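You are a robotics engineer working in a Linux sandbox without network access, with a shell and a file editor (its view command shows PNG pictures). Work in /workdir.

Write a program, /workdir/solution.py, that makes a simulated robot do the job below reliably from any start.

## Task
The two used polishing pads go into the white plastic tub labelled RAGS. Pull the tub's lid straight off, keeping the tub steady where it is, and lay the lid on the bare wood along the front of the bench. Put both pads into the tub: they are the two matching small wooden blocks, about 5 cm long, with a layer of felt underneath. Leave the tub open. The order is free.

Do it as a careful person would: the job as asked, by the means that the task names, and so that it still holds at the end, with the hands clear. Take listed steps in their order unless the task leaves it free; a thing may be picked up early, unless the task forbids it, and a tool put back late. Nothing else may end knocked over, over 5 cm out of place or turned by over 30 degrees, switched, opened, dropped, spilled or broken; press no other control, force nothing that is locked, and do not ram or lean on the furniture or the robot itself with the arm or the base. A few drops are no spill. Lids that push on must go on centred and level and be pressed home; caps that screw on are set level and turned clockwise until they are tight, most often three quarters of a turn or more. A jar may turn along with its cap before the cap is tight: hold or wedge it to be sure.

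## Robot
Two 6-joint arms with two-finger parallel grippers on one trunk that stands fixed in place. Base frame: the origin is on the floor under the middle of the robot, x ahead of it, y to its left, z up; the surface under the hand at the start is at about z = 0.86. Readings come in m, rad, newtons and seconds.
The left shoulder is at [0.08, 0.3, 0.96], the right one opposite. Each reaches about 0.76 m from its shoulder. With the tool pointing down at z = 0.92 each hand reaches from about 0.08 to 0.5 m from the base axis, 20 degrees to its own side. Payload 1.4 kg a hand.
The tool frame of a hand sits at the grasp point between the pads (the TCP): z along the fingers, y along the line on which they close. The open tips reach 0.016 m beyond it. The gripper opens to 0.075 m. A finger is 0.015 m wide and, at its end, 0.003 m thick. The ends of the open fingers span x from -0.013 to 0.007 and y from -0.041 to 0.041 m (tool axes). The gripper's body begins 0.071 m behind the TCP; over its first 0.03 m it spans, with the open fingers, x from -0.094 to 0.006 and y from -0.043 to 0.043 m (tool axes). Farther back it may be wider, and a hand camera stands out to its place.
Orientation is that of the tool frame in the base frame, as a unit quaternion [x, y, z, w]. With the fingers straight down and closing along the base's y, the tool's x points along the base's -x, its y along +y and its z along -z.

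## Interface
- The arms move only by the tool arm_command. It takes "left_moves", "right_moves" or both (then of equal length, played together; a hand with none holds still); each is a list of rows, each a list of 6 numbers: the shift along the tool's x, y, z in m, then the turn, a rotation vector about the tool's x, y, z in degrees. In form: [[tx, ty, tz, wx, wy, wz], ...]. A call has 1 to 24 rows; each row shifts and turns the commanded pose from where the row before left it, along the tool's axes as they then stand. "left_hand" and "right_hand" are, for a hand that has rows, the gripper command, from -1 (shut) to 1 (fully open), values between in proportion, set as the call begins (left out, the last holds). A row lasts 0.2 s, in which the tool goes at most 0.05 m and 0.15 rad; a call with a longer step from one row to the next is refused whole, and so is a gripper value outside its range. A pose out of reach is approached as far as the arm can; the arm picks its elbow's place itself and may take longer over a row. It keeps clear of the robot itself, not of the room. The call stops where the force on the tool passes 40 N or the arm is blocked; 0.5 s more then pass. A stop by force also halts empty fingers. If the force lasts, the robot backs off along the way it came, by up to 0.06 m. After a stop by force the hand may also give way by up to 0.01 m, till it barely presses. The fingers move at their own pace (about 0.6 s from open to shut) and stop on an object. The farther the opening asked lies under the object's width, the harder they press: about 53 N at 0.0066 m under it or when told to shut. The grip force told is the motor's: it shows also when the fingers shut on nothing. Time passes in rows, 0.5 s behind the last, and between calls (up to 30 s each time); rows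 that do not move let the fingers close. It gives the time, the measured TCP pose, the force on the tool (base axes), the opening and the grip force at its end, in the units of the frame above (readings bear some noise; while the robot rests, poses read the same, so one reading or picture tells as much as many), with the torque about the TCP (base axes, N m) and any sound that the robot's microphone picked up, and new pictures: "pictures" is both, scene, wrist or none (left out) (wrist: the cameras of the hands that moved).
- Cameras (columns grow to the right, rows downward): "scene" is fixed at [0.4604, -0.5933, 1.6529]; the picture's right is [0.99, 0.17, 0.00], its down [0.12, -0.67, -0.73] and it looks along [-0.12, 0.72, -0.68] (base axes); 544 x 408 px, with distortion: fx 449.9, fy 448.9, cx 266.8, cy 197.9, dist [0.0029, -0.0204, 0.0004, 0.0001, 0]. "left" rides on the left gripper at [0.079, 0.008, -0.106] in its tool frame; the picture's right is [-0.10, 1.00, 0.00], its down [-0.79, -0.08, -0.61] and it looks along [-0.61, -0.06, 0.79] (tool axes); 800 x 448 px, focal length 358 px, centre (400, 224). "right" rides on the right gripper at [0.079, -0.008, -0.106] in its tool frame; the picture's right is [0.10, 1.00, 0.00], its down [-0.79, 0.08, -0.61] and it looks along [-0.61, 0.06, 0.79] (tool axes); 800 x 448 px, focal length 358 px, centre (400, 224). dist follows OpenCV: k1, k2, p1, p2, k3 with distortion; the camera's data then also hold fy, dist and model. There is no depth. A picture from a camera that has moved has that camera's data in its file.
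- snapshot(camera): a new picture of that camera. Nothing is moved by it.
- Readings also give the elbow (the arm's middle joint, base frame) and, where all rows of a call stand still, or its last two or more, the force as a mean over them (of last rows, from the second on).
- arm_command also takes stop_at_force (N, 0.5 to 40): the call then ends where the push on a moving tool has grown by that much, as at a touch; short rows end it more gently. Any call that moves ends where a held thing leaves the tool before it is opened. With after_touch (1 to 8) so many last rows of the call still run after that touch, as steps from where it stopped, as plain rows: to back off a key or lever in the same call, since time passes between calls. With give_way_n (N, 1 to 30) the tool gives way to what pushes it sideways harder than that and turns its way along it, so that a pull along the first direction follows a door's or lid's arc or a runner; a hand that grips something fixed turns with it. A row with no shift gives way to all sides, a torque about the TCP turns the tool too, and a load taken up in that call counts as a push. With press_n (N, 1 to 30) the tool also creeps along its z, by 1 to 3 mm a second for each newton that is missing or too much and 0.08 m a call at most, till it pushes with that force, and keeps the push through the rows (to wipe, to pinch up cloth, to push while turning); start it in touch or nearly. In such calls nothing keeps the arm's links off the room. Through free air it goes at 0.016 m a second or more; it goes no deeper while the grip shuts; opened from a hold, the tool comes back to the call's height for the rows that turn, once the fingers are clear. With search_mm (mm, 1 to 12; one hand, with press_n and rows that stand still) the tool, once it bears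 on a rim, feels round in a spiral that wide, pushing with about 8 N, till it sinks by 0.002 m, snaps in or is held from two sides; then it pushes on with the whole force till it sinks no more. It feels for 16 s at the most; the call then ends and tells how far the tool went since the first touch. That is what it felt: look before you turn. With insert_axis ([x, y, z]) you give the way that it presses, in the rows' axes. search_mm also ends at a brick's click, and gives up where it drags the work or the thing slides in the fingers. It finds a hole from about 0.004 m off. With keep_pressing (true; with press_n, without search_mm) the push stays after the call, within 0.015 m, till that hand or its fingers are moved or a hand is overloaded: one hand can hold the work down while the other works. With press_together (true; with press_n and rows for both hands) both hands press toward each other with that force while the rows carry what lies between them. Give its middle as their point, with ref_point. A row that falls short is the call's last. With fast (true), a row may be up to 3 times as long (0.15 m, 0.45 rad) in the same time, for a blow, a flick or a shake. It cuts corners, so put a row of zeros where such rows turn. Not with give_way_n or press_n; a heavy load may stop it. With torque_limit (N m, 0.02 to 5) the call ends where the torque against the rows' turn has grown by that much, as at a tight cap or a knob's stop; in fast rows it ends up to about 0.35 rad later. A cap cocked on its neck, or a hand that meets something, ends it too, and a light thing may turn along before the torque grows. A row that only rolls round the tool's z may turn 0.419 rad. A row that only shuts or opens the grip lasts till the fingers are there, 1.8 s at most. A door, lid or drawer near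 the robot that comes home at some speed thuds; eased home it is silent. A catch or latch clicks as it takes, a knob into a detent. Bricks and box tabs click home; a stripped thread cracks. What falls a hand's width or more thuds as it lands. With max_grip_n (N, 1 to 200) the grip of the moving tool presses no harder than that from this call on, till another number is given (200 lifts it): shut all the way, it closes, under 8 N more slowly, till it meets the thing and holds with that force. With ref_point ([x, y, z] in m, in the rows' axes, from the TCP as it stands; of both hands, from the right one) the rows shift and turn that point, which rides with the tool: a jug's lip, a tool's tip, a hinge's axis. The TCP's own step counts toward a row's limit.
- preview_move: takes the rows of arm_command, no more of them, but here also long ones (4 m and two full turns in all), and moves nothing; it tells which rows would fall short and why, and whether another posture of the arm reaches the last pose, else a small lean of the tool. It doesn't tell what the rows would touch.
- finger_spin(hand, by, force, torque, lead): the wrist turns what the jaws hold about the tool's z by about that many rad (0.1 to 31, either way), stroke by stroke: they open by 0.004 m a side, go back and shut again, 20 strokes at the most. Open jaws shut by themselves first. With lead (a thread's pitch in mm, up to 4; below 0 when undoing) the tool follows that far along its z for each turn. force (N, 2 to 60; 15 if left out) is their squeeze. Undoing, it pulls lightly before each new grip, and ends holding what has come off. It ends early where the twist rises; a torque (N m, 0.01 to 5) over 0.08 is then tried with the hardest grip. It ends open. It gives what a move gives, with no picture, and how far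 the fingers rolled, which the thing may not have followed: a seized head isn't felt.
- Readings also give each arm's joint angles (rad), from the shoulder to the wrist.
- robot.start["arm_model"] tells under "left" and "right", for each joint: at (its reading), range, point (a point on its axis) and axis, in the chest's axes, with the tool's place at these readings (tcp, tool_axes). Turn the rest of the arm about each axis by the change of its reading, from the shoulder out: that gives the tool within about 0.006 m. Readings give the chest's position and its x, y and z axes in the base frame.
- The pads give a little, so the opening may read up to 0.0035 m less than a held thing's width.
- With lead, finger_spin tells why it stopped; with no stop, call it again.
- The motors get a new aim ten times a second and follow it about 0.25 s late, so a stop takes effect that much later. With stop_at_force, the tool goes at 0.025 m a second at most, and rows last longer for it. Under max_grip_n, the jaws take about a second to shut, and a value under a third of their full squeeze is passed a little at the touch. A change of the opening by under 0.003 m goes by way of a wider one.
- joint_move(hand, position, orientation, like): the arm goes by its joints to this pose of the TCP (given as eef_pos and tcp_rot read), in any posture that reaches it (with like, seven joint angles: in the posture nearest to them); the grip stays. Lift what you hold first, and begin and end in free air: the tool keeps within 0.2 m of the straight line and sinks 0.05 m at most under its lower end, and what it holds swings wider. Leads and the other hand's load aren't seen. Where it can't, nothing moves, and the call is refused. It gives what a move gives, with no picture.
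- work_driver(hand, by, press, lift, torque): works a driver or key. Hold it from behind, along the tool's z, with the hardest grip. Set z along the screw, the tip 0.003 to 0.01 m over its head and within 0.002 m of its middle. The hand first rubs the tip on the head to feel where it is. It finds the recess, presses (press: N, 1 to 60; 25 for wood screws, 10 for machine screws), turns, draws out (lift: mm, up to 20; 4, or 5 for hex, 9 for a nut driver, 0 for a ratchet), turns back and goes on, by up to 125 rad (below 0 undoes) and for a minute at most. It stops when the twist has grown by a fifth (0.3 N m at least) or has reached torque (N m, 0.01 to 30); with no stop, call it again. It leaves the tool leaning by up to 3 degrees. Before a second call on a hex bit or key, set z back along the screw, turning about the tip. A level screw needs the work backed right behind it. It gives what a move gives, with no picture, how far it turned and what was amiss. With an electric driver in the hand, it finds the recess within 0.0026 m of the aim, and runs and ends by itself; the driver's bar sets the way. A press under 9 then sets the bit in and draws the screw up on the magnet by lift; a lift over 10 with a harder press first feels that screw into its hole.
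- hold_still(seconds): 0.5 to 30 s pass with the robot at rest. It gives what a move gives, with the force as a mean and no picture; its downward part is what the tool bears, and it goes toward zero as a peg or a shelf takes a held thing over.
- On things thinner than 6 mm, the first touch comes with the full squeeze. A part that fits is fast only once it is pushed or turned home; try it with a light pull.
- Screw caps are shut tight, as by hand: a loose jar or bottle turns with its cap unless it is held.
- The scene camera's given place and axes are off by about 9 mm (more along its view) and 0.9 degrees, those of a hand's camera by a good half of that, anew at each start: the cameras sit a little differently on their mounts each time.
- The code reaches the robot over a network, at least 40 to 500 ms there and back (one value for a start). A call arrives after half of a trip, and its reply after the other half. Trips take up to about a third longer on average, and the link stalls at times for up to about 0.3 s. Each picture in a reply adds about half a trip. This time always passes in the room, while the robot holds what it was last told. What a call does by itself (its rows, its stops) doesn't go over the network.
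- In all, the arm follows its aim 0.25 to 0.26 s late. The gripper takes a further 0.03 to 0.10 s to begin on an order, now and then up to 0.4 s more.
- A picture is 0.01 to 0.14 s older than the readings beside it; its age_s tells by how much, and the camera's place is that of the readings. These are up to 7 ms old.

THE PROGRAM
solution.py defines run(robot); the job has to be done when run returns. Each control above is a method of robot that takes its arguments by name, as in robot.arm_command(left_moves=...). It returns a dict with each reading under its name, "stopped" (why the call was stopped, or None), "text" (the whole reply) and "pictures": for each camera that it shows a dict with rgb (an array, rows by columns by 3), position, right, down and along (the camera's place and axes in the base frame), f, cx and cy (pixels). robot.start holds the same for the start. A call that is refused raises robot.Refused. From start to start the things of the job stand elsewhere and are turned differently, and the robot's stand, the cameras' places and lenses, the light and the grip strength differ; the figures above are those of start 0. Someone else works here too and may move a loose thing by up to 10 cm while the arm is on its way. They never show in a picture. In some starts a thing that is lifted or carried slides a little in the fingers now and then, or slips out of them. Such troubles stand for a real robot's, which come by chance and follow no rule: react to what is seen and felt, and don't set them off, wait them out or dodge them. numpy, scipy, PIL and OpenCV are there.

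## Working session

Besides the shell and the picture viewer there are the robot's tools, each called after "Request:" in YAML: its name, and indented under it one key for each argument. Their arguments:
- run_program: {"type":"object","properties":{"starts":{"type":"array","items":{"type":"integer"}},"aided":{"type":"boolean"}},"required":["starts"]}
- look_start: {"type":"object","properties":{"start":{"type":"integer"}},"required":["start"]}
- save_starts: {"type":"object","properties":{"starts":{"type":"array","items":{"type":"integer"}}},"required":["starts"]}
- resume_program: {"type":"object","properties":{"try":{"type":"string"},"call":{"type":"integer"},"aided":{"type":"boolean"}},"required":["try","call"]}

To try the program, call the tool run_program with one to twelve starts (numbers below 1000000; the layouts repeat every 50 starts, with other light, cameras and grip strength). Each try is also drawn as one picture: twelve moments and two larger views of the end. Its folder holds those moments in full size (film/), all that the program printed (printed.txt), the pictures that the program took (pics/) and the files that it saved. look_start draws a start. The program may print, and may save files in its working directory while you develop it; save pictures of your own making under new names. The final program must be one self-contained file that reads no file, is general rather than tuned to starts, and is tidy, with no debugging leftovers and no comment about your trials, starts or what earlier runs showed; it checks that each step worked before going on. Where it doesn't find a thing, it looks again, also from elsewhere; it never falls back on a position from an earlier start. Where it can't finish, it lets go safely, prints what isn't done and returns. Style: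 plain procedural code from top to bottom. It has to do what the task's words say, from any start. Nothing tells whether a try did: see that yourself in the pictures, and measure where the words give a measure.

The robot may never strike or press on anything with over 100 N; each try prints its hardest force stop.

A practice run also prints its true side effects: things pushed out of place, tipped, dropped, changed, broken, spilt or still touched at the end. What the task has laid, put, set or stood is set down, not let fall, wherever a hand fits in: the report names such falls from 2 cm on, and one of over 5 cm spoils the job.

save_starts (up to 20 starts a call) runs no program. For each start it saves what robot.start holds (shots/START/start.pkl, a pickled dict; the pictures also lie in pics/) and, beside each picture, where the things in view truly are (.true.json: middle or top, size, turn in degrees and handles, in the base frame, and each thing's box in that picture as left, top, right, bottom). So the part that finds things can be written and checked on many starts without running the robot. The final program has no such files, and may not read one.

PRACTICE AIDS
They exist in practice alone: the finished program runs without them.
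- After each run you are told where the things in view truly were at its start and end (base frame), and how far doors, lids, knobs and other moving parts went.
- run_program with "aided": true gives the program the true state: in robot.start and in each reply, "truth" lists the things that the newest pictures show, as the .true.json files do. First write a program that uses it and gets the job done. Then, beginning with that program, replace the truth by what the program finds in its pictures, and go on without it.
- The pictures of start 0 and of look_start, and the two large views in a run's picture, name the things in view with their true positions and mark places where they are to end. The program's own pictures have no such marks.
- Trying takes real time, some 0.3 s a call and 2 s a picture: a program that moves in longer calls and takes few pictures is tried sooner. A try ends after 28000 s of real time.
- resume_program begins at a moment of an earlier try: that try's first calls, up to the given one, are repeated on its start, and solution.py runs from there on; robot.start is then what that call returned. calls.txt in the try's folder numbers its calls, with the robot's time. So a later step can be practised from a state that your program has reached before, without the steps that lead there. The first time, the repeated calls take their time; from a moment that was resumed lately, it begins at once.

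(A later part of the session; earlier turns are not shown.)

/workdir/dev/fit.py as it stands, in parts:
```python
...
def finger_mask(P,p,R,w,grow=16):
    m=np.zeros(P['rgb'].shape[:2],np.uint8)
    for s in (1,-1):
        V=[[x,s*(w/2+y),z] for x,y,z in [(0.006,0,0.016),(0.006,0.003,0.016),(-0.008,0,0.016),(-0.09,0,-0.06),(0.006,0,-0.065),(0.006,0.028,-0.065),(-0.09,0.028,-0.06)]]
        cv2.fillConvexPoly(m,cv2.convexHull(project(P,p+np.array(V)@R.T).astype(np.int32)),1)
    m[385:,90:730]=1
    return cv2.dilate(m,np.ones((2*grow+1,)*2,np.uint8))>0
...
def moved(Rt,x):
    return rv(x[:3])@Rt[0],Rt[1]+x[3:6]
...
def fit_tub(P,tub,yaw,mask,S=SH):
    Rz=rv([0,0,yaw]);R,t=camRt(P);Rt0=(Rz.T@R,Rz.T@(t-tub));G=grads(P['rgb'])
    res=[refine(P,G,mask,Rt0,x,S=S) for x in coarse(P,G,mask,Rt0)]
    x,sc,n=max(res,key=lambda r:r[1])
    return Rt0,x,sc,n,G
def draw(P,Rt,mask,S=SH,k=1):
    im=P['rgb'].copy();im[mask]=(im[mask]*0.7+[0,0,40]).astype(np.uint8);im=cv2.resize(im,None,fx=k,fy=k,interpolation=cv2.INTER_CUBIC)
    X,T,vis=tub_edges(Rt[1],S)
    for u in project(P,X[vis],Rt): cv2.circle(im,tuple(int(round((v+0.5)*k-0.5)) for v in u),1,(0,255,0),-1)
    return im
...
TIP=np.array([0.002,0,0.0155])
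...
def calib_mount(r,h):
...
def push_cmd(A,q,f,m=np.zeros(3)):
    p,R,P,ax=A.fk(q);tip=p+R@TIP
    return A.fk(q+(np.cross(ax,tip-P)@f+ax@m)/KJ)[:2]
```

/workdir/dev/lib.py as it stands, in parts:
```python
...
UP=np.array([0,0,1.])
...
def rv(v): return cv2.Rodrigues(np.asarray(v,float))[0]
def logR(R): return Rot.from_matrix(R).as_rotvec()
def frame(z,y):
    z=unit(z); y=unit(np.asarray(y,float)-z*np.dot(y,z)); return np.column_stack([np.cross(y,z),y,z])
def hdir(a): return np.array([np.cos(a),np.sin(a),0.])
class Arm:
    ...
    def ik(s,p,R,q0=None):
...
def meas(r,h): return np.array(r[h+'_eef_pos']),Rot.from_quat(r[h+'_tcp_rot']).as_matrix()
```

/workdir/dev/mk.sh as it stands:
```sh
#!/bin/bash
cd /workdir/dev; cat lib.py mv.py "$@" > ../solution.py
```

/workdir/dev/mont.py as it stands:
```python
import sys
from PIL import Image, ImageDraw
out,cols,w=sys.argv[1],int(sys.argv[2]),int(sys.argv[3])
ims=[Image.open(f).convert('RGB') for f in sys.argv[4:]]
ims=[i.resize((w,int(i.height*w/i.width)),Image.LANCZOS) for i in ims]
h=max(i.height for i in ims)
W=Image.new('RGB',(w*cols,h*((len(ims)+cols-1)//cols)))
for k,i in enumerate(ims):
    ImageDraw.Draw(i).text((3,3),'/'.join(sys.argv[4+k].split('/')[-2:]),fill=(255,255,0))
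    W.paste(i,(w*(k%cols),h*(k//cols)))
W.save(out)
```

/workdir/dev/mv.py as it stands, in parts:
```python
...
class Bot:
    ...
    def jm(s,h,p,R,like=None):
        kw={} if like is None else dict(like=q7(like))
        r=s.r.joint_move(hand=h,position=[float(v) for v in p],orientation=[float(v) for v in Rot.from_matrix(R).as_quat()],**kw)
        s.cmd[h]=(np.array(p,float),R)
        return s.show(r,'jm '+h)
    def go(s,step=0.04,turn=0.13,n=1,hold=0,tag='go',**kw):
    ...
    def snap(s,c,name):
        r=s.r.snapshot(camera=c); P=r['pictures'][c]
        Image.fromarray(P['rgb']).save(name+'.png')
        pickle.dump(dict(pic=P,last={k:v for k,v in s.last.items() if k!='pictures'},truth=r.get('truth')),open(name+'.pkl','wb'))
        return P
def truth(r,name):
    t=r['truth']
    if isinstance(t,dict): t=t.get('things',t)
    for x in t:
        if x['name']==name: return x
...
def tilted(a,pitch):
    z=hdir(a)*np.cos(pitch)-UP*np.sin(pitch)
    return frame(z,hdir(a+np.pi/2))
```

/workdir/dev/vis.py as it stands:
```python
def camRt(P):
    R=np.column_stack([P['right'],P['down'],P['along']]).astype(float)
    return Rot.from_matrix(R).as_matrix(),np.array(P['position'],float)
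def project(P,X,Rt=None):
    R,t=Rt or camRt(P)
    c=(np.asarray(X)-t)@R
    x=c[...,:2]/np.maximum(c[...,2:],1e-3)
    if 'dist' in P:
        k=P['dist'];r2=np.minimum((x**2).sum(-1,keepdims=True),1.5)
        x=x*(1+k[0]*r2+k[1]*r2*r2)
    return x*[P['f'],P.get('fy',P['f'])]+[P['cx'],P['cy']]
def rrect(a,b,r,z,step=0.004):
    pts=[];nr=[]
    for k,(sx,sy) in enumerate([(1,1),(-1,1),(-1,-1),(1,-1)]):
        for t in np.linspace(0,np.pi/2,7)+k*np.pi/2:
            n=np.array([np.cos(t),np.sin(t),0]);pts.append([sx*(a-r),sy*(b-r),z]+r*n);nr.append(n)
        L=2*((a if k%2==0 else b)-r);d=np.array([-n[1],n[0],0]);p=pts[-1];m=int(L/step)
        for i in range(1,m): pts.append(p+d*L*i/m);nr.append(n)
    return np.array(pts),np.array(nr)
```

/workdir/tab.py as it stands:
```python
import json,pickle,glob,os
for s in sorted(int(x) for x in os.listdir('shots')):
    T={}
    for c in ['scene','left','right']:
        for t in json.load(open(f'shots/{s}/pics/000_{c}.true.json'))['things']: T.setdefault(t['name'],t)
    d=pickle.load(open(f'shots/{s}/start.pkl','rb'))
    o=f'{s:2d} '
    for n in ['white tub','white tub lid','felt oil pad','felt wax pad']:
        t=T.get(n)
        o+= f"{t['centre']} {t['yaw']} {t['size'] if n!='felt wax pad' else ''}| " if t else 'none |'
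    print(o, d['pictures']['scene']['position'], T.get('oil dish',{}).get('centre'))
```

Request:
run_program:
  starts: [0]
  aided: true

```text
start 0: the program ran to its end; ended at 76 s after 56 calls; force stops 0; side effects: none; picture: runs/010_start0/film.png
truly, at the start (base frame, m): white tub middle [0.524, 0.17, 0.935], turned -88.0 degrees; felt oil pad middle [0.523, -0.16, 0.874], turned 135.0 degrees; felt wax pad middle [0.426, -0.061, 0.874], turned 110.0 degrees; white tub lid middle [0.524, 0.17, 1.014], turned -88.0 degrees; oil dish middle [0.695, 0.23, 0.874], turned -90.0 degrees; sanding block middle [0.715, 0.32, 0.878], turned -2.0 degrees; guitar bridge middle [0.695, -0.165, 0.869], turned -10.0 degrees; green buffing compound bar middle [0.753, -0.218, 0.871], turned -84.0 degrees; bone nut blank middle [0.735, 0.145, 0.866], turned -82.0 degrees; steel screw dish middle [0.695, -0.065, 0.872], turned -90.0 degrees; practice fingerboard middle [0.745, 0.515, 0.875], turned -90.0 degrees; D tuning key middle [0.799, 0.215, 0.905], turned to -0.0 degrees (shut 0.0, open 360.0); A tuning key middle [0.799, 0.18, 0.914], turned to -0.0 degrees (shut 0.0, open 360.0); fret hammer middle [0.775, 0.425, 0.87], turned 0.0 degrees; low E tuning key middle [0.799, 0.145, 0.922], turned to -0.0 degrees (shut 0.0, open 360.0); old toothbrush middle [0.765, -0.07, 0.871], turned -88.0 degrees
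truly, at the end (base frame, m): white tub middle [0.524, 0.17, 0.935], turned -88.0 degrees; felt oil pad middle [0.523, -0.16, 0.874], turned 135.0 degrees; felt wax pad middle [0.426, -0.061, 0.874], turned 110.0 degrees; white tub lid middle [0.524, 0.17, 1.014], turned -88.0 degrees; guitar bridge middle [0.695, -0.165, 0.869], turned -10.0 degrees; oil dish middle [0.695, 0.23, 0.874], turned -90.0 degrees; green buffing compound bar middle [0.753, -0.218, 0.871], turned -84.0 degrees; sanding block middle [0.715, 0.32, 0.878], turned -2.0 degrees; pickup screw middle [0.688, -0.065, 0.869], turned -77.0 degrees; gold guitar middle [0.85, -0.251, 0.926], turned -90.0 degrees; pickup screw middle [0.699, -0.068, 0.869], turned -109.0 degrees; steel screw dish middle [0.695, -0.065, 0.872], turned -90.0 degrees; bone nut blank middle [0.735, 0.145, 0.866], turned -82.0 degrees; practice fingerboard middle [0.745, 0.515, 0.875], turned -90.0 degrees; D tuning key middle [0.799, 0.215, 0.905], turned to -0.0 degrees (shut 0.0, open 360.0); old toothbrush middle [0.765, -0.07, 0.871], turned -88.0 degrees
truly, parts that move: D tuning key turns from 0 (shut) to 360 (open) degrees: -0 at the start, -0 to -0 on the way, -0 at the end; A tuning key turns from 0 (shut) to 360 (open) degrees: -0 at the start, -0 to -0 on the way, -0 at the end; low E tuning key turns from 0 (shut) to 360 (open) degrees: -0 at the start, -0 to -0 on the way, -0 at the end
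F=12.5 lag=0.085 ang=0.29 dq=[ 0.    0.05  0.04  0.2   0.05 -0.04] f=[-0.3, -0.5, 9.4] None
F=14.0 lag=0.098 ang=0.33 dq=[ 0.    0.06  0.05  0.23  0.06 -0.04] f=[0.6, 0.4, 0.0] stopped in row 3 (right hand): the arm was blocked (hand on something outside); the commanded pose is now the measured one
F=18.5 lag=0.098 ang=0.33 dq=[ 0.    0.08  0.04  0.21  0.09 -0.05] f=[-3.8, -0.1, 15.4] None
F=20.0 lag=0.107 ang=0.36 dq=[ 0.    0.09  0.04  0.22  0.1  -0.05] f=[1.6, -1.5, -0.6] stopped in row 2 (right hand): the arm was blocked (hand on something outside); the commanded pose is now the measured one
F=32.0 lag=0.117 ang=0.37 dq=[ 0.    0.15  0.12  0.1  -0.   -0.01] f=[-1.7, -0.1, 31.1] None
F=33.5 lag=0.122 ang=0.39 dq=[ 0.    0.16  0.12  0.11 -0.   -0.01] f=[0.2, 0.7, 1.9] stopped in row 2 (right hand): the arm was blocked (hand on something outside); the commanded pose is now the measured one
```

```bash
cd /workdir; python3 tab.py | cut -c1-60; python3 dev/mont.py m.png 2 800 runs/009_start0/film/08_45s.png runs/009_start0/v1.png runs/009_start0/p12.png runs/009_start0/v3.png
```

```text
 0 [0.524, 0.17, 0.935] -88.0 [0.128, 0.094, 0.15]| [0.524, 
 1 [0.504, 0.07, 0.935] -154.0 [0.128, 0.094, 0.15]| [0.504,
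 2 [0.565, 0.066, 0.935] 94.0 [0.128, 0.094, 0.15]| [0.565, 
 3 [0.549, 0.024, 0.935] -73.0 [0.128, 0.094, 0.15]| [0.549,
 4 [0.532, 0.184, 0.935] 119.0 [0.128, 0.094, 0.15]| [0.532,
 5 [0.474, 0.119, 0.935] 94.0 [0.128, 0.094, 0.15]| [0.474, 
 6 [0.546, -0.062, 0.935] 10.0 [0.128, 0.094, 0.15]| [0.546,
 7 [0.546, 0.117, 0.935] -87.0 [0.128, 0.094, 0.15]| [0.546,
 8 [0.539, 0.138, 0.935] -141.0 [0.128, 0.094, 0.15]| [0.539
 9 [0.539, 0.089, 0.935] 58.0 [0.128, 0.094, 0.15]| [0.539, 
10 [0.527, 0.224, 0.935] 104.0 [0.128, 0.094, 0.15]| [0.527,
11 [0.479, 0.171, 0.935] 177.0 [0.128, 0.094, 0.15]| [0.479,
12 [0.546, 0.145, 0.935] 150.0 [0.128, 0.094, 0.15]| [0.546,
13 [0.54, 0.072, 0.935] -164.0 [0.128, 0.094, 0.15]| [0.54, 
14 [0.609, 0.063, 0.935] -11.0 [0.128, 0.094, 0.15]| [0.609,
15 [0.452, -0.003, 0.935] -33.0 [0.128, 0.094, 0.15]| [0.452
16 [0.485, 0.048, 0.935] -18.0 [0.128, 0.094, 0.15]| [0.485,
17 [0.461, 0.195, 0.935] 167.0 [0.128, 0.094, 0.15]| [0.461,
18 [0.497, 0.088, 0.935] -120.0 [0.128, 0.094, 0.15]| [0.497
19 [0.528, -0.015, 0.935] -163.0 [0.128, 0.094, 0.15]| [0.52
20 [0.542, 0.087, 0.935] -109.0 [0.128, 0.094, 0.15]| [0.542
21 [0.487, -0.035, 0.935] -140.0 [0.128, 0.094, 0.15]| [0.48
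22 [0.529, 0.268, 0.935] 162.0 [0.128, 0.094, 0.15]| [0.529,
23 [0.491, 0.05, 0.935] -115.0 [0.128, 0.094, 0.15]| [0.491,
24 [0.525, 0.17, 0.935] -139.0 [0.128, 0.094, 0.15]| [0.525,
25 [0.484, 0.003, 0.935] 99.0 [0.128, 0.094, 0.15]| [0.484, 
26 [0.507, 0.127, 0.935] -62.0 [0.128, 0.094, 0.15]| [0.507,
27 [0.564, 0.064, 0.935] -101.0 [0.128, 0.094, 0.15]| [0.564
28 [0.526, 0.101, 0.935] 10.0 [0.128, 0.094, 0.15]| [0.526, 
29 [0.513, 0.145, 0.935] 93.0 [0.128, 0.094, 0.15]| [0.513, 
```

View /workdir/m.png

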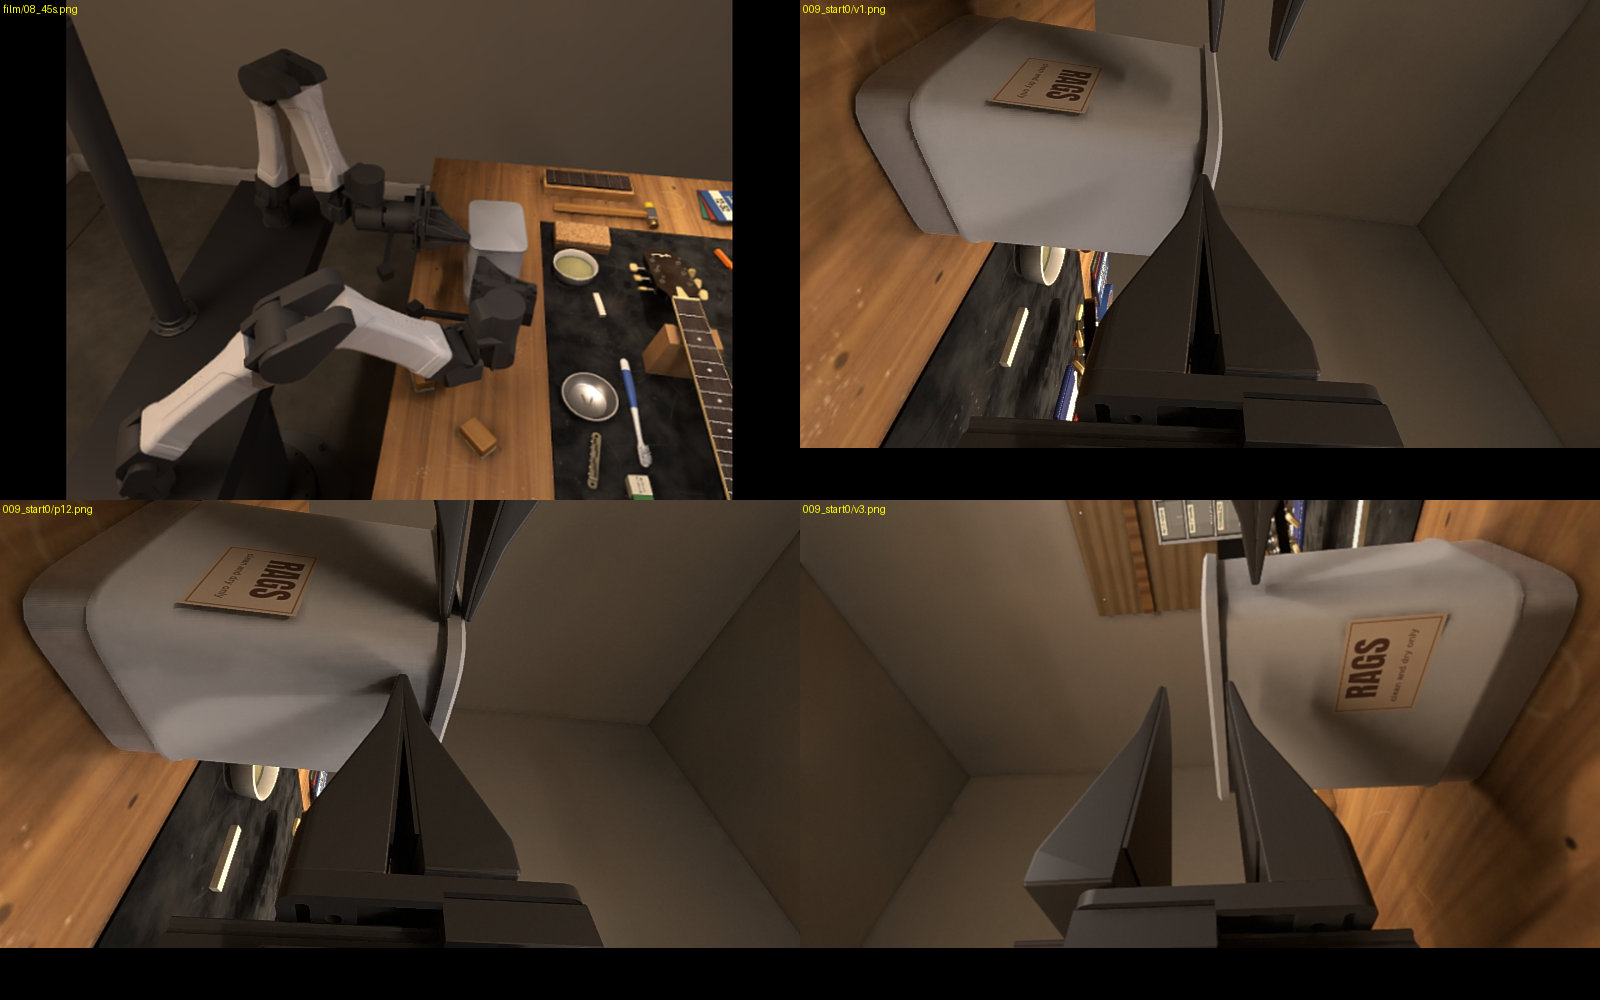

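```bash
cd /workdir/dev; cat > geo.py <<'E'
def corner_plan(c,yaw):
    best=None
    for k in range(4):
        a=yaw+k*np.pi/2
        beta=(a+np.pi/4+np.pi)%(2*np.pi)-np.pi
        if best is None or abs(beta-0.1)<abs(best[0]-0.1): best=(beta,k)
    beta,k=best
    h=(0.0635,0.046) if k%2==0 else (0.046,0.0635)
    n1,n2=hdir(beta-np.pi/4),hdir(beta+np.pi/4)
    return beta,c*[1,1,0]-n1*h[0]-n2*h[1],n1,n2
E
cat > e8.py <<'E'
def run(robot):
    B=Bot(robot);B.hands=[]
    st=robot.start
    A={h:Arm(st,h) for h in ('left','right')}
    M={h:calib_mount(st,h) for h in A}
    t=truth(st,'white tub');c=np.array(t['centre'])*[1,1,0];yaw=np.radians(t['yaw'])
    beta,corner,n1,n2=corner_plan(c,yaw)
    print(np.degrees(beta),corner)
    RB=tilted(beta,0.5);RA=frame(hdir(beta-np.radians(62)),-UP)
    b=corner+hdir(beta)*0.025+UP*0.965
    a=corner+n2*0.045+UP*1.0135
    print([A['left'].ik(a-RA@TIP,RA),A['right'].ik(b-RB@TIP,RB)])
    B.go(left=(B.cmd['left'][0]+[-0.06,0,0.1],tilted(0,1.2)),right=(B.cmd['right'][0]+[-0.03,0,0.1],tilted(0,1.2)),left_hand=-0.3)
    B.jm('left',a-RA[:,2]*0.09+UP*0.05,RA)
    B.go(right=(b-hdir(beta)*0.12+UP*0.02,RB))
    B.go(left=(a-RA[:,2]*0.06,RA),right=(b-hdir(beta)*0.075,RB),step=0.01,hold=2)
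    B.snap('left','a');B.snap('right','b');B.snap('scene','s')
E
./mk.sh vis.py fit.py geo.py e8.py
```

```text
(no output)
```

Request:
run_program:
  starts: [0]
  aided: true

```text
start 0: the program ran to its end; ended at 9 s after 7 calls; force stops 0; side effects: none; picture: runs/011_start0/film.png
truly, at the start (base frame, m): white tub middle [0.524, 0.17, 0.935], turned -88.0 degrees; felt oil pad middle [0.523, -0.16, 0.874], turned 135.0 degrees; felt wax pad middle [0.426, -0.061, 0.874], turned 110.0 degrees; white tub lid middle [0.524, 0.17, 1.014], turned -88.0 degrees; oil dish middle [0.695, 0.23, 0.874], turned -90.0 degrees; sanding block middle [0.715, 0.32, 0.878], turned -2.0 degrees; guitar bridge middle [0.695, -0.165, 0.869], turned -10.0 degrees; green buffing compound bar middle [0.753, -0.218, 0.871], turned -84.0 degrees; bone nut blank middle [0.735, 0.145, 0.866], turned -82.0 degrees; steel screw dish middle [0.695, -0.065, 0.872], turned -90.0 degrees; practice fingerboard middle [0.745, 0.515, 0.875], turned -90.0 degrees; D tuning key middle [0.799, 0.215, 0.905], turned to -0.0 degrees (shut 0.0, open 360.0); A tuning key middle [0.799, 0.18, 0.914], turned to -0.0 degrees (shut 0.0, open 360.0); fret hammer middle [0.775, 0.425, 0.87], turned 0.0 degrees; low E tuning key middle [0.799, 0.145, 0.922], turned to -0.0 degrees (shut 0.0, open 360.0); old toothbrush middle [0.765, -0.07, 0.871], turned -88.0 degrees
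truly, at the end (base frame, m): white tub middle [0.524, 0.17, 0.935], turned -88.0 degrees; felt oil pad middle [0.523, -0.16, 0.874], turned 135.0 degrees; felt wax pad middle [0.426, -0.061, 0.874], turned 110.0 degrees; white tub lid middle [0.524, 0.17, 1.014], turned -88.0 degrees; steel screw dish middle [0.695, -0.065, 0.872], turned -90.0 degrees; oil dish middle [0.695, 0.23, 0.874], turned -90.0 degrees; bone nut blank middle [0.735, 0.145, 0.866], turned -82.0 degrees; guitar bridge middle [0.695, -0.165, 0.869], turned -10.0 degrees; sanding block middle [0.715, 0.32, 0.878], turned -2.0 degrees; old toothbrush middle [0.765, -0.07, 0.871], turned -88.0 degrees; low E tuning key middle [0.799, 0.145, 0.922], turned to -0.0 degrees (shut 0.0, open 360.0); A tuning key middle [0.799, 0.18, 0.914], turned to -0.0 degrees (shut 0.0, open 360.0); D tuning key middle [0.799, 0.215, 0.905], turned to -0.0 degrees (shut 0.0, open 360.0); cork neck rest middle [0.849, 0.025, 0.905], turned -90.0 degrees; green buffing compound bar middle [0.753, -0.218, 0.871], turned -84.0 degrees
truly, parts that move: D tuning key turns from 0 (shut) to 360 (open) degrees: -0 at the start, -0 to -0 on the way, -0 at the end; A tuning key turns from 0 (shut) to 360 (open) degrees: -0 at the start, -0 to -0 on the way, -0 at the end; low E tuning key turns from 0 (shut) to 360 (open) degrees: -0 at the start, -0 to -0 on the way, -0 at the end
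47.0 [0.4802 0.1049 0.    ]
[(array([ 0.2264,  0.099 ,  2.6879, -1.2161,  1.5355,  1.5707]), np.float64(8.200093941713023e-06), np.float64(0.31977694636094456)), (array([ 0.7541,  0.5596,  1.4734,  0.0386,  1.5126, -0.0318]), np.float64(6.187098877014414e-06), np.float64(1.4384883457596085))]
[go] t=1.4 stop=None
[jm left] t=2.9 stop=None
[go] t=5.3 stop=None
[go] t=7.6 stop=None
```

```bash
cd /workdir; d=runs/011_start0; cat $d/calls.txt; python3 dev/mont.py m.png 2 800 $d/a.png $d/b.png $d/s.png $d/film/11*
```

```text
1 1.4 s arm_command
2 2.9 s joint_move
3 5.3 s arm_command
4 7.6 s arm_command
5 7.8 s snapshot
6 8.2 s snapshot
7 8.5 s snapshot
```

View /workdir/m.png

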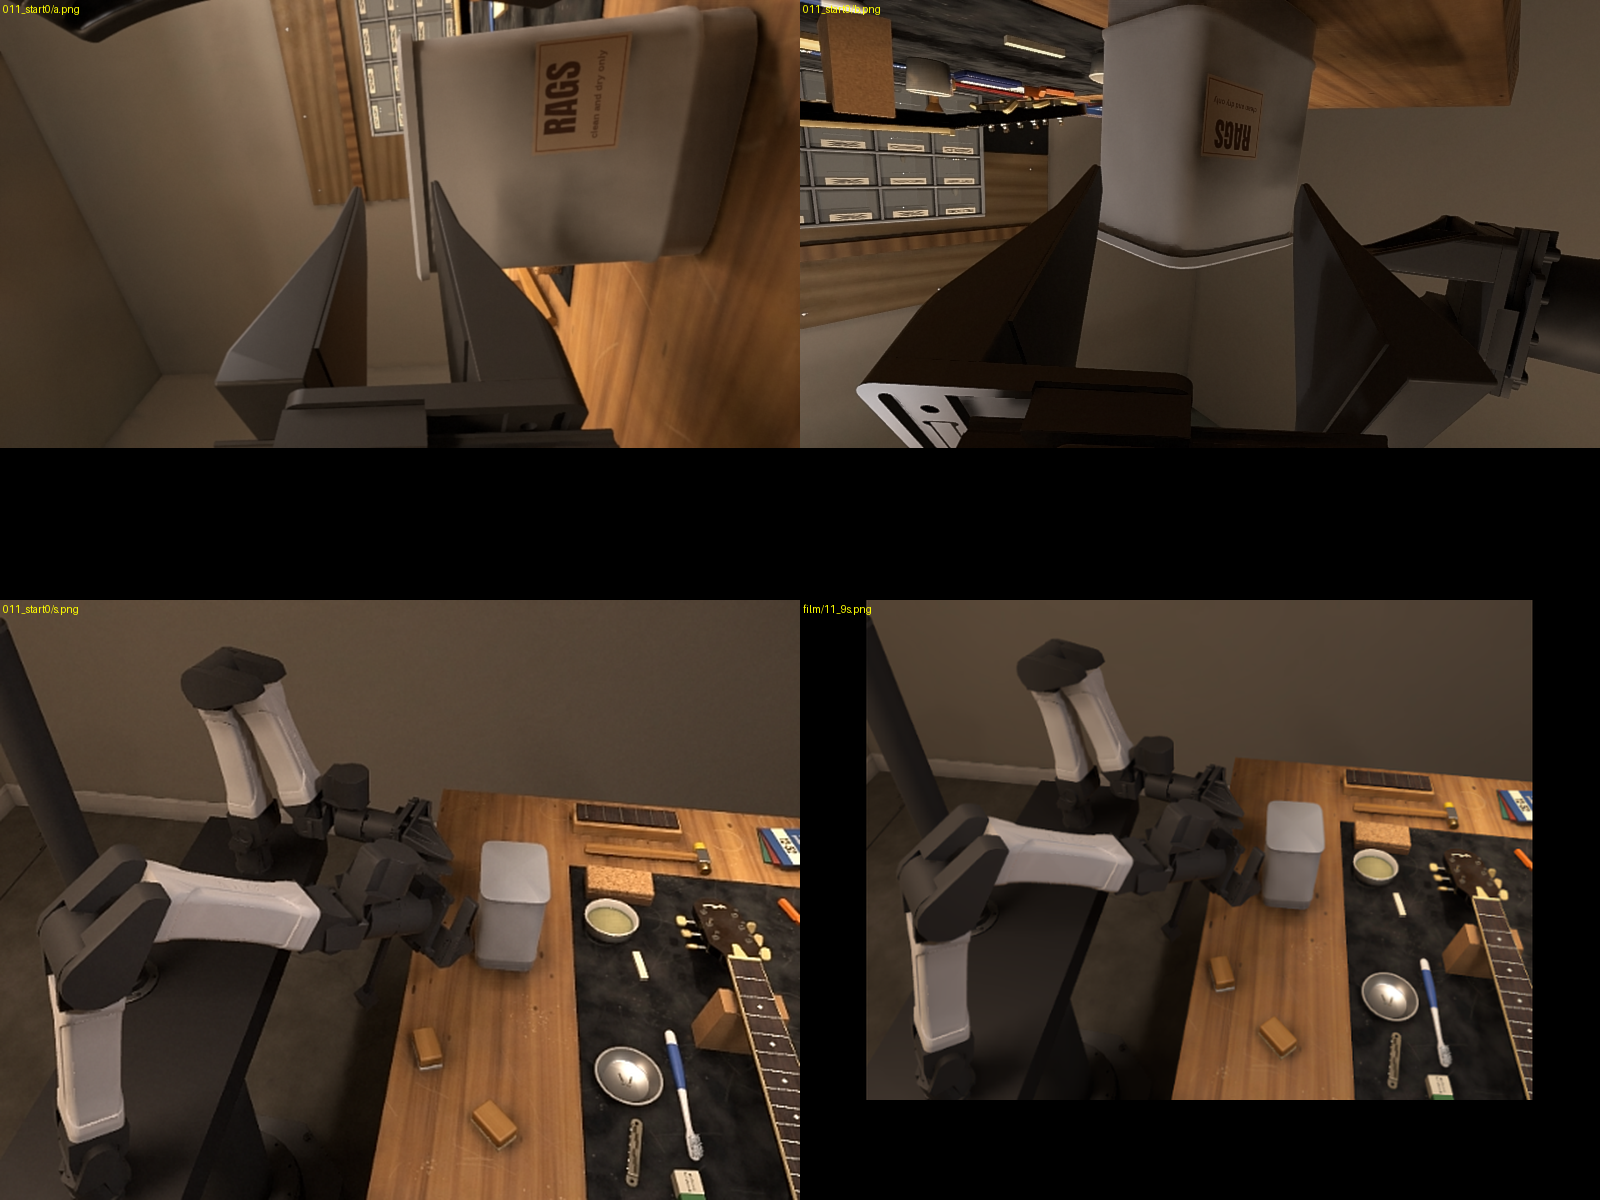

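```bash
cd /workdir/dev; cat > e9.py <<'E'
def run(robot):
    B=Bot(robot);B.hands=[]
    quiet=lambda r,tag='':(setattr(B,'last',r),r['stopped'] and print(r['stopped']),r)[2]
    B.show=quiet
    st=pickle.load(open('/workdir/shots/0/start.pkl','rb'))
    A={h:Arm(st,h) for h in ('left','right')}
    M={h:calib_mount(st,h) for h in A}
    c=np.array([0.524,0.17,0]);yaw=np.radians(-88)
    beta,corner,n1,n2=corner_plan(c,yaw);u=hdir(beta)
    RB=tilted(beta,0.5);RA=frame(hdir(beta-np.radians(62)),-UP)
    b=corner+u*0.025+UP*0.965
    a=corner+n2*0.045+UP*1.0135
    B.cmd={'left':(a-RA[:,2]*0.06,RA),'right':(b-u*0.075,RB)}
    cnt=[0]
    def S(tag=''):
        r=robot.snapshot(camera='scene');L=B.last
        print(tag,[(t['centre'],t['yaw'],t['tilt']) for t in r['truth'] if 'tub' in t['name']],[(L[h+'_eef_pos'],L[h+'_gripper_width'],L[h+'_grip_force'],L.get(h+'_mean force')) for h in A]); return r
    def locate(h):
        cnt[0]+=1
        P=B.snap(h,f'v{cnt[0]}');p,R=meas(B.last,h)
        mask=finger_mask(P,p,R,B.last[h+'_gripper_width'])
        tub=c+UP*0.86;y=yaw
        Rt0,x,sc,N,G=fit_tub(P,tub,y,mask);Rt=moved(Rt0,x);Rz=rv([0,0,y])
        Image.fromarray(draw(P,Rt,mask)).save(f'o{cnt[0]}.png')
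        Rw=Rz@Rt[0]@M[h][0][0].T;pw=Rz@Rt[1]+tub-Rw@M[h][0][1]
        print('  locate',h,round(sc,2),N,((pw-p)*1000).round(1),np.degrees(logR(Rw@R.T)).round(1))
        return pw-p,Rw@R.T
    def reach(h,tip,Rd,e,n=3,**kw):
        R=e[1].T@Rd;p=tip-Rd@TIP-e[0]
        for i in range(n):
            pm,Rm=meas(B.last,h)
            if np.linalg.norm(p-pm)<0.0012: break
            B.go(**{h:(B.cmd[h][0]+(p-pm)*(1 if i==0 else 0.8),R@Rm.T@B.cmd[h][1])},step=0.005,hold=2,**kw)
    e=locate('right');reach('right',b-u*0.03,RB,e,n=1);eb=locate('right');reach('right',b,RB,eb,n=2)
    e=locate('left');reach('left',a-n1*0.016,RA,e,n=1);e=locate('left');reach('left',a-n1*0.010,RA,e,n=2);reach('left',a,RA,e,n=1)
    S()
    B.go(left=(None,None),left_hand=-1,hold=4);S()
    B.go(right=(None,None),right_hand=0.5,hold=2);
    B.go(right=(None,None),right_hand=-1,hold=8,max_grip_n=4);S()
    B.snap('left','pa');B.snap('right','pb')
    pickle.dump(B.cmd,open('cmd.pkl','wb'))
E
./mk.sh vis.py fit.py geo.py e9.py
```

```text
(no output)
```

Request:
resume_program:
  try: "011_start0"
  call: 4
  aided: true

```text
start 0: the program ran to its end; ended at 31 s after 17 calls; force stops 0; side effects: rag tub is still touched; rag tub/cap is still touched; picture: runs/012_start0/film.png
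truly, at the start (base frame, m): white tub middle [0.524, 0.17, 0.935], turned -88.0 degrees; felt oil pad middle [0.523, -0.16, 0.874], turned 135.0 degrees; felt wax pad middle [0.426, -0.061, 0.874], turned 110.0 degrees; white tub lid middle [0.524, 0.17, 1.014], turned -88.0 degrees; oil dish middle [0.695, 0.23, 0.874], turned -90.0 degrees; sanding block middle [0.715, 0.32, 0.878], turned -2.0 degrees; guitar bridge middle [0.695, -0.165, 0.869], turned -10.0 degrees; green buffing compound bar middle [0.753, -0.218, 0.871], turned -84.0 degrees; bone nut blank middle [0.735, 0.145, 0.866], turned -82.0 degrees; steel screw dish middle [0.695, -0.065, 0.872], turned -90.0 degrees; practice fingerboard middle [0.745, 0.515, 0.875], turned -90.0 degrees; D tuning key middle [0.799, 0.215, 0.905], turned to -0.0 degrees (shut 0.0, open 360.0); A tuning key middle [0.799, 0.18, 0.914], turned to -0.0 degrees (shut 0.0, open 360.0); fret hammer middle [0.775, 0.425, 0.87], turned 0.0 degrees; low E tuning key middle [0.799, 0.145, 0.922], turned to -0.0 degrees (shut 0.0, open 360.0); old toothbrush middle [0.765, -0.07, 0.871], turned -88.0 degrees
truly, at the end (base frame, m): white tub middle [0.532, 0.177, 0.935], turned -83.0 degrees; felt oil pad middle [0.523, -0.16, 0.874], turned 135.0 degrees; felt wax pad middle [0.426, -0.061, 0.874], turned 110.0 degrees; white tub lid middle [0.532, 0.177, 1.014], turned -83.0 degrees; oil dish middle [0.695, 0.23, 0.874], turned -90.0 degrees; bone nut blank middle [0.735, 0.145, 0.866], turned -82.0 degrees; steel screw dish middle [0.695, -0.065, 0.872], turned -90.0 degrees; low E tuning key middle [0.799, 0.145, 0.922], turned to -0.0 degrees (shut 0.0, open 360.0); A tuning key middle [0.799, 0.18, 0.914],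 turned to -0.0 degrees (shut 0.0, open 360.0); sanding block middle [0.715, 0.32, 0.878], turned -2.0 degrees; D tuning key middle [0.799, 0.215, 0.905], turned to -0.0 degrees (shut 0.0, open 360.0); old toothbrush middle [0.765, -0.07, 0.871], turned -88.0 degrees; guitar bridge middle [0.695, -0.165, 0.869], turned -10.0 degrees; cork neck rest middle [0.849, 0.025, 0.905], turned -90.0 degrees; high E tuning key middle [0.899, 0.145, 0.922], turned to 0.0 degrees (shut 0.0, open 360.0); B tuning key middle [0.899, 0.18, 0.914], turned to 0.0 degrees (shut 0.0, open 360.0)
truly, parts that move: D tuning key turns from 0 (shut) to 360 (open) degrees: -0 at the start, -0 to -0 on the way, -0 at the end; A tuning key turns from 0 (shut) to 360 (open) degrees: -0 at the start, -0 to -0 on the way, -0 at the end; low E tuning key turns from 0 (shut) to 360 (open) degrees: -0 at the start, -0 to -0 on the way, -0 at the end; high E tuning key turns from 0 (shut) to 360 (open) degrees: 0 at the start, 0 to 0 on the way, 0 at the end; B tuning key turns from 0 (shut) to 360 (open) degrees: 0 at the start, 0 to 0 on the way, 0 at the end
  locate right 0.6 102 [-11.   -0.1  10.9] [ 1.9 -2.3 -1.1]
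  locate right 0.59 59 [-10.2   4.2  11.4] [ 1.4 -1.8 -0.5]
  locate left 0.37 105 [-9.9  2.7  2. ] [-0.2 -2.5  0.6]
  locate left 0.4 116 [-7.3  2.2  3.8] [ 0.4 -1.1  0.3]
 [([0.529, 0.169, 0.935], -85.0, 0), ([0.529, 0.169, 1.014], -85.0, 0)] [([0.4703, 0.1526, 1.008], 0.0262, 0.6, [-5.27, 0.79, 1.58]), ([0.5033, 0.1055, 0.9637], 0.0749, 0.2, [-3.17, -3.23, -0.71])]
 [([0.529, 0.168, 0.936], -85.0, 1), ([0.53, 0.169, 1.014], -85.0, 1)] [([0.4708, 0.1522, 1.0104], 0.0054, 53.4, [-2.78, 0.65, 0.57]), ([0.5028, 0.106, 0.9637], 0.0749, 0.1, [-3.35, -3.23, -0.62])]
 [([0.532, 0.177, 0.935], -83.0, 0), ([0.532, 0.177, 1.014], -83.0, 0)] [([0.4732, 0.1568, 1.0103], 0.0054, 53.3, [-2.75, 0.65, 0.64]), ([0.4991, 0.1058, 0.9608], 0.0298, 4.8, [-2.17, -2.42, 0.35])]
```

```bash
cd /workdir; d=runs/012_start0; tail -12 $d/calls.txt; python3 dev/mont.py m.png 2 700 $d/o2.png $d/o4.png $d/pa.png $d/pb.png
```

```text
10 18.6 s arm_command
11 18.7 s snapshot
12 21.0 s arm_command
13 22.5 s arm_command
14 22.6 s snapshot
15 24.6 s arm_command
16 24.7 s snapshot
17 26.2 s arm_command
18 30.5 s arm_command
19 30.7 s snapshot
20 30.9 s snapshot
21 31.3 s snapshot
```

View /workdir/m.png

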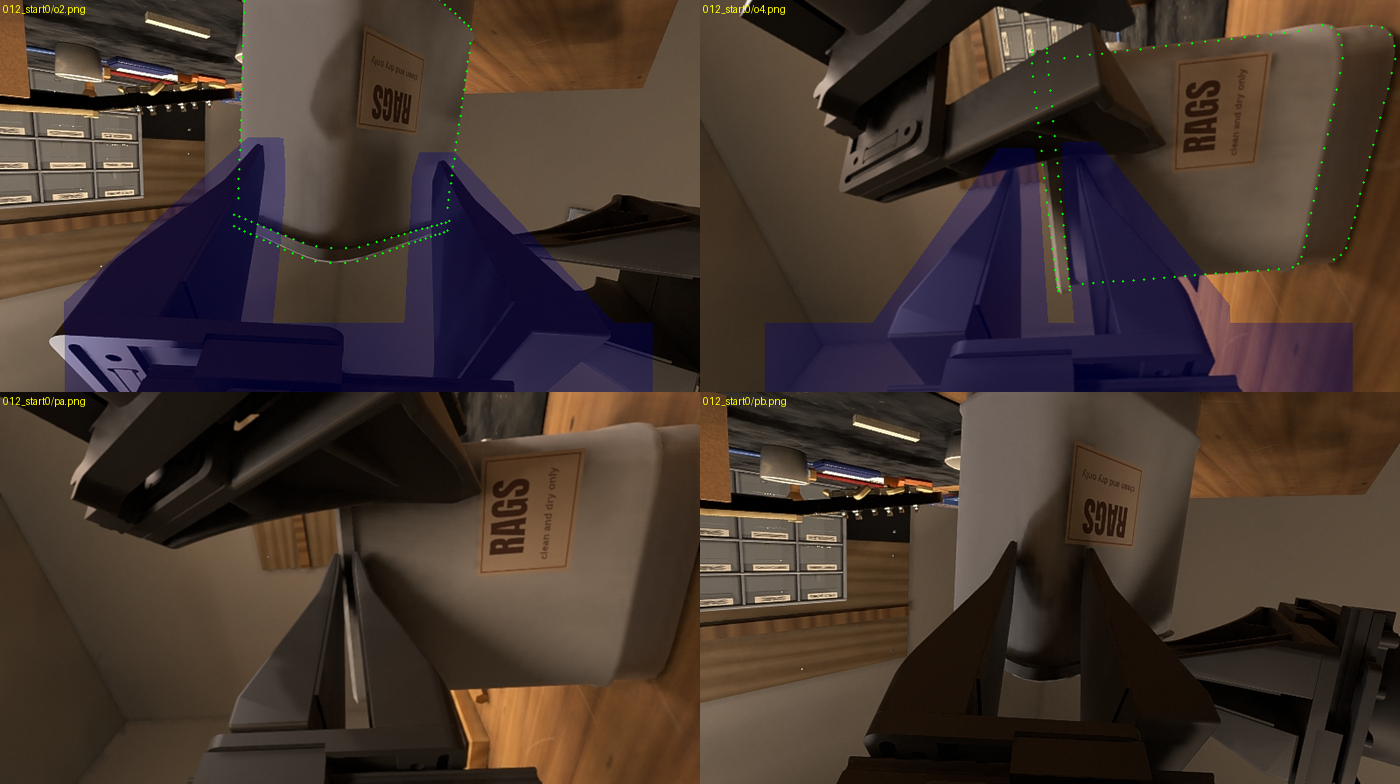

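```bash
cd /workdir/dev; python3 - <<'E'
s=open('e9.py').read()
i=s.index("    e=locate('right');reach")
s=s[:i]+'''    B.cmd=pickle.load(open('/workdir/runs/012_start0/cmd.pkl','rb'))
    q={h:A[h].ik(*meas(B.last,h),np.delete(B.last[h+'_joint angles'],2))[0] for h in A}
    d=hdir(beta-0.25)
    def load(P,F,FB=None,**kw):
        FB=F if FB is None else FB
        r=B.go(left=push_cmd(A['left'],q['left'],-d*P+UP*F),right=push_cmd(A['right'],q['right'],d*P-UP*FB),n=2,hold=2,step=0.008,**kw)
        print([l for l in r['text'].split('\\n') if 'sound' in l],end='')
        return r,S(f'P={P} F={F}')
    load(8,0)
    for g in (8,12,16):
        B.go(right=(None,None),right_hand=-1,hold=6,max_grip_n=g);S(f'S={g}')
    for P,F in [(9,2),(10,4),(12,6),(13,8),(14,9),(15,10),(16,11)]:
        r,t=load(P,F)
        if r['stopped'] or truth(t,'white tub lid')['centre'][2]-truth(t,'white tub')['centre'][2]>0.09: break
    B.snap('left','pa');B.snap('right','pb')
'''
open('e10.py','w').write(s)
E
./mk.sh vis.py fit.py geo.py e10.py
```

```text
(no output)
```

Request:
resume_program:
  try: "012_start0"
  call: 18
  aided: true

```text
start 0: the program ran to its end; ended at 47 s after 16 calls; force stops 0; side effects: rag tub is still touched; rag tub/cap is still touched; picture: runs/013_start0/film.png
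truly, at the start (base frame, m): white tub middle [0.524, 0.17, 0.935], turned -88.0 degrees; felt oil pad middle [0.523, -0.16, 0.874], turned 135.0 degrees; felt wax pad middle [0.426, -0.061, 0.874], turned 110.0 degrees; white tub lid middle [0.524, 0.17, 1.014], turned -88.0 degrees; oil dish middle [0.695, 0.23, 0.874], turned -90.0 degrees; sanding block middle [0.715, 0.32, 0.878], turned -2.0 degrees; guitar bridge middle [0.695, -0.165, 0.869], turned -10.0 degrees; green buffing compound bar middle [0.753, -0.218, 0.871], turned -84.0 degrees; bone nut blank middle [0.735, 0.145, 0.866], turned -82.0 degrees; steel screw dish middle [0.695, -0.065, 0.872], turned -90.0 degrees; practice fingerboard middle [0.745, 0.515, 0.875], turned -90.0 degrees; D tuning key middle [0.799, 0.215, 0.905], turned to -0.0 degrees (shut 0.0, open 360.0); A tuning key middle [0.799, 0.18, 0.914], turned to -0.0 degrees (shut 0.0, open 360.0); fret hammer middle [0.775, 0.425, 0.87], turned 0.0 degrees; low E tuning key middle [0.799, 0.145, 0.922], turned to -0.0 degrees (shut 0.0, open 360.0); old toothbrush middle [0.765, -0.07, 0.871], turned -88.0 degrees
truly, at the end (base frame, m): white tub middle [0.52, 0.19, 0.94], turned -52.0 degrees; felt oil pad middle [0.523, -0.16, 0.874], turned 135.0 degrees; felt wax pad middle [0.426, -0.061, 0.874], turned 110.0 degrees; white tub lid middle [0.512, 0.185, 1.018], turned -52.0 degrees; oil dish middle [0.695, 0.23, 0.874], turned -90.0 degrees; bone nut blank middle [0.735, 0.145, 0.866], turned -82.0 degrees; steel screw dish middle [0.695, -0.065, 0.872], turned -90.0 degrees; low E tuning key middle [0.799, 0.145, 0.922], turned to -0.0 degrees (shut 0.0, open 360.0); A tuning key middle [0.799, 0.18, 0.914], turned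 to -0.0 degrees (shut 0.0, open 360.0); sanding block middle [0.715, 0.32, 0.878], turned -2.0 degrees; D tuning key middle [0.799, 0.215, 0.905], turned to -0.0 degrees (shut 0.0, open 360.0); old toothbrush middle [0.765, -0.07, 0.871], turned -88.0 degrees; guitar bridge middle [0.695, -0.165, 0.869], turned -10.0 degrees; cork neck rest middle [0.849, 0.025, 0.905], turned -90.0 degrees; high E tuning key middle [0.899, 0.145, 0.922], turned to 0.0 degrees (shut 0.0, open 360.0); B tuning key middle [0.899, 0.18, 0.914], turned to 0.0 degrees (shut 0.0, open 360.0)
truly, parts that move: D tuning key turns from 0 (shut) to 360 (open) degrees: -0 at the start, -0 to -0 on the way, -0 at the end; A tuning key turns from 0 (shut) to 360 (open) degrees: -0 at the start, -0 to -0 on the way, -0 at the end; low E tuning key turns from 0 (shut) to 360 (open) degrees: -0 at the start, -0 to -0 on the way, -0 at the end; high E tuning key turns from 0 (shut) to 360 (open) degrees: 0 at the start, 0 to 0 on the way, 0 at the end; B tuning key turns from 0 (shut) to 360 (open) degrees: 0 at the start, 0 to 0 on the way, 0 at the end
[]P=8 F=0 [([0.532, 0.178, 0.937], -79.0, 1), ([0.53, 0.178, 1.015], -79.0, 1)] [([0.4712, 0.153, 1.0098], 0.0058, 53.4, [5.31, 3.27, 0.0]), ([0.5043, 0.103, 0.9617], 0.0282, 6.2, [-6.68, -5.2, -1.9])]
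S=8 [([0.532, 0.178, 0.937], -79.0, 2), ([0.53, 0.178, 1.015], -79.0, 2)] [([0.4711, 0.1528, 1.0098], 0.0058, 52.8, [5.26, 3.53, 0.04]), ([0.5044, 0.1028, 0.9616], 0.0282, 5.3, [-4.7, -3.52, -0.72])]
S=12 [([0.532, 0.178, 0.937], -79.0, 2), ([0.53, 0.178, 1.016], -79.0, 2)] [([0.471, 0.1526, 1.0099], 0.0058, 53.0, [5.14, 3.49, -0.06]), ([0.5046, 0.1028, 0.9616], 0.0282, 10.5, [-5.98, -5.21, -1.28])]
S=16 [([0.532, 0.179, 0.937], -78.0, 2), ([0.53, 0.178, 1.016], -78.0, 2)] [([0.4709, 0.1524, 1.0099], 0.0058, 53.0, [5.27, 3.43, -0.03]), ([0.5046, 0.1027, 0.9616], 0.0278, 15.1, [-3.88, -3.11, -0.12])]
[]P=9 F=2 [([0.533, 0.179, 0.938], -78.0, 3), ([0.529, 0.178, 1.017], -78.0, 3)] [([0.4707, 0.1517, 1.0111], 0.0058, 53.9, [5.22, 4.75, -0.12]), ([0.5051, 0.1029, 0.9614], 0.0278, 15.5, [-5.72, -4.23, 1.64])]
[]P=10 F=4 [([0.533, 0.18, 0.94], -78.0, 4), ([0.529, 0.177, 1.019], -78.0, 4)] [([0.4702, 0.151, 1.0125], 0.0058, 53.4, [6.22, 3.32, -2.34]), ([0.5056, 0.1029, 0.9612], 0.0278, 15.2, [-7.99, -6.13, 2.6])]
stopped in row 5 (right hand): the held thing left the tool; the commanded pose is now the measured one
[]P=12 F=6 [([0.52, 0.191, 0.94], -52.0, 7), ([0.512, 0.185, 1.018], -52.0, 7)] [([0.4663, 0.1429, 1.008], 0.0045, 52.6, [7.05, 4.65, -5.44]), ([0.5108, 0.1004, 0.9617], 0.0163, 0.0, [-6.46, -4.6, 4.65])]
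```

```bash
cd /workdir/dev; cat > ex.py <<'E'
class Ex:
    def __init__(s,robot,n,c,yaw):
        s.B=B=Bot(robot);s.robot=robot
        B.show=lambda r,tag='':(setattr(B,'last',r),r['stopped'] and print(r['stopped']),r)[2]
        st=pickle.load(open(f'/workdir/shots/{n}/start.pkl','rb'))
        s.A={h:Arm(st,h) for h in ('left','right')}
        s.M={h:calib_mount(st,h) for h in s.A};s.c=np.array(c);s.yaw=np.radians(yaw);s.cnt=0
    def S(s,tag=''):
        r=s.robot.snapshot(camera='scene');L=s.B.last
        print(tag,[(t['centre'],t['yaw'],t['tilt']) for t in r['truth'] if 'tub' in t['name']],[(L[h+'_eef_pos'],L[h+'_gripper_width'],L[h+'_grip_force'],np.round(L.get(h+'_mean force',0),1)) for h in s.A]); return r
    def locate(s,h):
        s.cnt+=1;B=s.B;M=s.M
        P=B.snap(h,f'v{s.cnt}');p,R=meas(B.last,h)
        mask=finger_mask(P,p,R,B.last[h+'_gripper_width'])
        tub=s.c+UP*0.86;y=s.yaw
        Rt0,x,sc,N,G=fit_tub(P,tub,y,mask);Rt=moved(Rt0,x);Rz=rv([0,0,y])
        Image.fromarray(draw(P,Rt,mask)).save(f'o{s.cnt}.png')
        Rw=Rz@Rt[0]@M[h][0][0].T;pw=Rz@Rt[1]+tub-Rw@M[h][0][1]
        print('  locate',h,round(sc,2),N,((pw-p)*1000).round(1),np.degrees(logR(Rw@R.T)).round(1))
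        return pw-p,Rw@R.T
    def reach(s,h,tip,Rd,e,n=3,**kw):
        B=s.B;R=e[1].T@Rd;p=tip-Rd@TIP-e[0]
        for i in range(n):
            pm,Rm=meas(B.last,h)
            if np.linalg.norm(p-pm)<0.0012: break
            B.go(**{h:(B.cmd[h][0]+(p-pm)*(1 if i==0 else 0.8),R@Rm.T@B.cmd[h][1])},step=0.005,hold=2,**kw)
    def q(s,h): return s.A[h].ik(*meas(s.B.last,h),np.delete(s.B.last[h+'_joint angles'],2))[0]
E
cat > e11.py <<'E'
def run(robot):
    X=Ex(robot,0,[0.524,0.17,0],-88);B=X.B;A=X.A
    al=np.radians(2);n=hdir(al);t=hdir(al+np.pi/2)
    wall=X.c-n*0.0455
    RA=rv(t*0.25)@frame(hdir(al-np.radians(38)),-UP)
    RB=rv(t*0.40)@frame(hdir(al+np.radians(42)),UP)
    a=wall+UP*1.0135-n*0.003; b=wall+UP*0.993-n*0.003
    print([A['left'].ik(a-RA@TIP,RA),A['right'].ik(b-RB@TIP,RB)])
    B.go(left=(B.cmd['left'][0]+[-0.06,0,0.1],tilted(0,1.2)),right=(B.cmd['right'][0]+[-0.03,0,0.1],tilted(0,1.2)),left_hand=-0.3,right_hand=-1)
    B.jm('left',a-RA[:,2]*0.09+UP*0.05,RA)
    B.jm('right',b-RB[:,2]*0.12+UP*0.05,RB)
    B.go(left=(a-RA[:,2]*0.06,RA),right=(b-RB[:,2]*0.06,RB),step=0.01,hold=2)
    ea=X.locate('left');eb=X.locate('right')
    X.reach('left',a-RA[:,2]*0.025,RA,ea,n=2);X.reach('right',b-RB[:,2]*0.025,RB,eb,n=2)
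    ea=X.locate('left');eb=X.locate('right')
    X.reach('left',a-n*0.008,RA,ea,n=2);X.reach('left',a+n*0.001,RA,ea,n=1);X.S()
    B.go(left=(None,None),left_hand=-1,hold=5);X.S()
    X.reach('right',b-n*0.008,RB,eb,n=2);X.reach('right',b+n*0.002,RB,eb,n=1);X.S()
    B.snap('left','pa');B.snap('right','pb')
    pickle.dump(B.cmd,open('cmd.pkl','wb'))
E
./mk.sh vis.py fit.py ex.py e11.py
```

```text
(no output)
```

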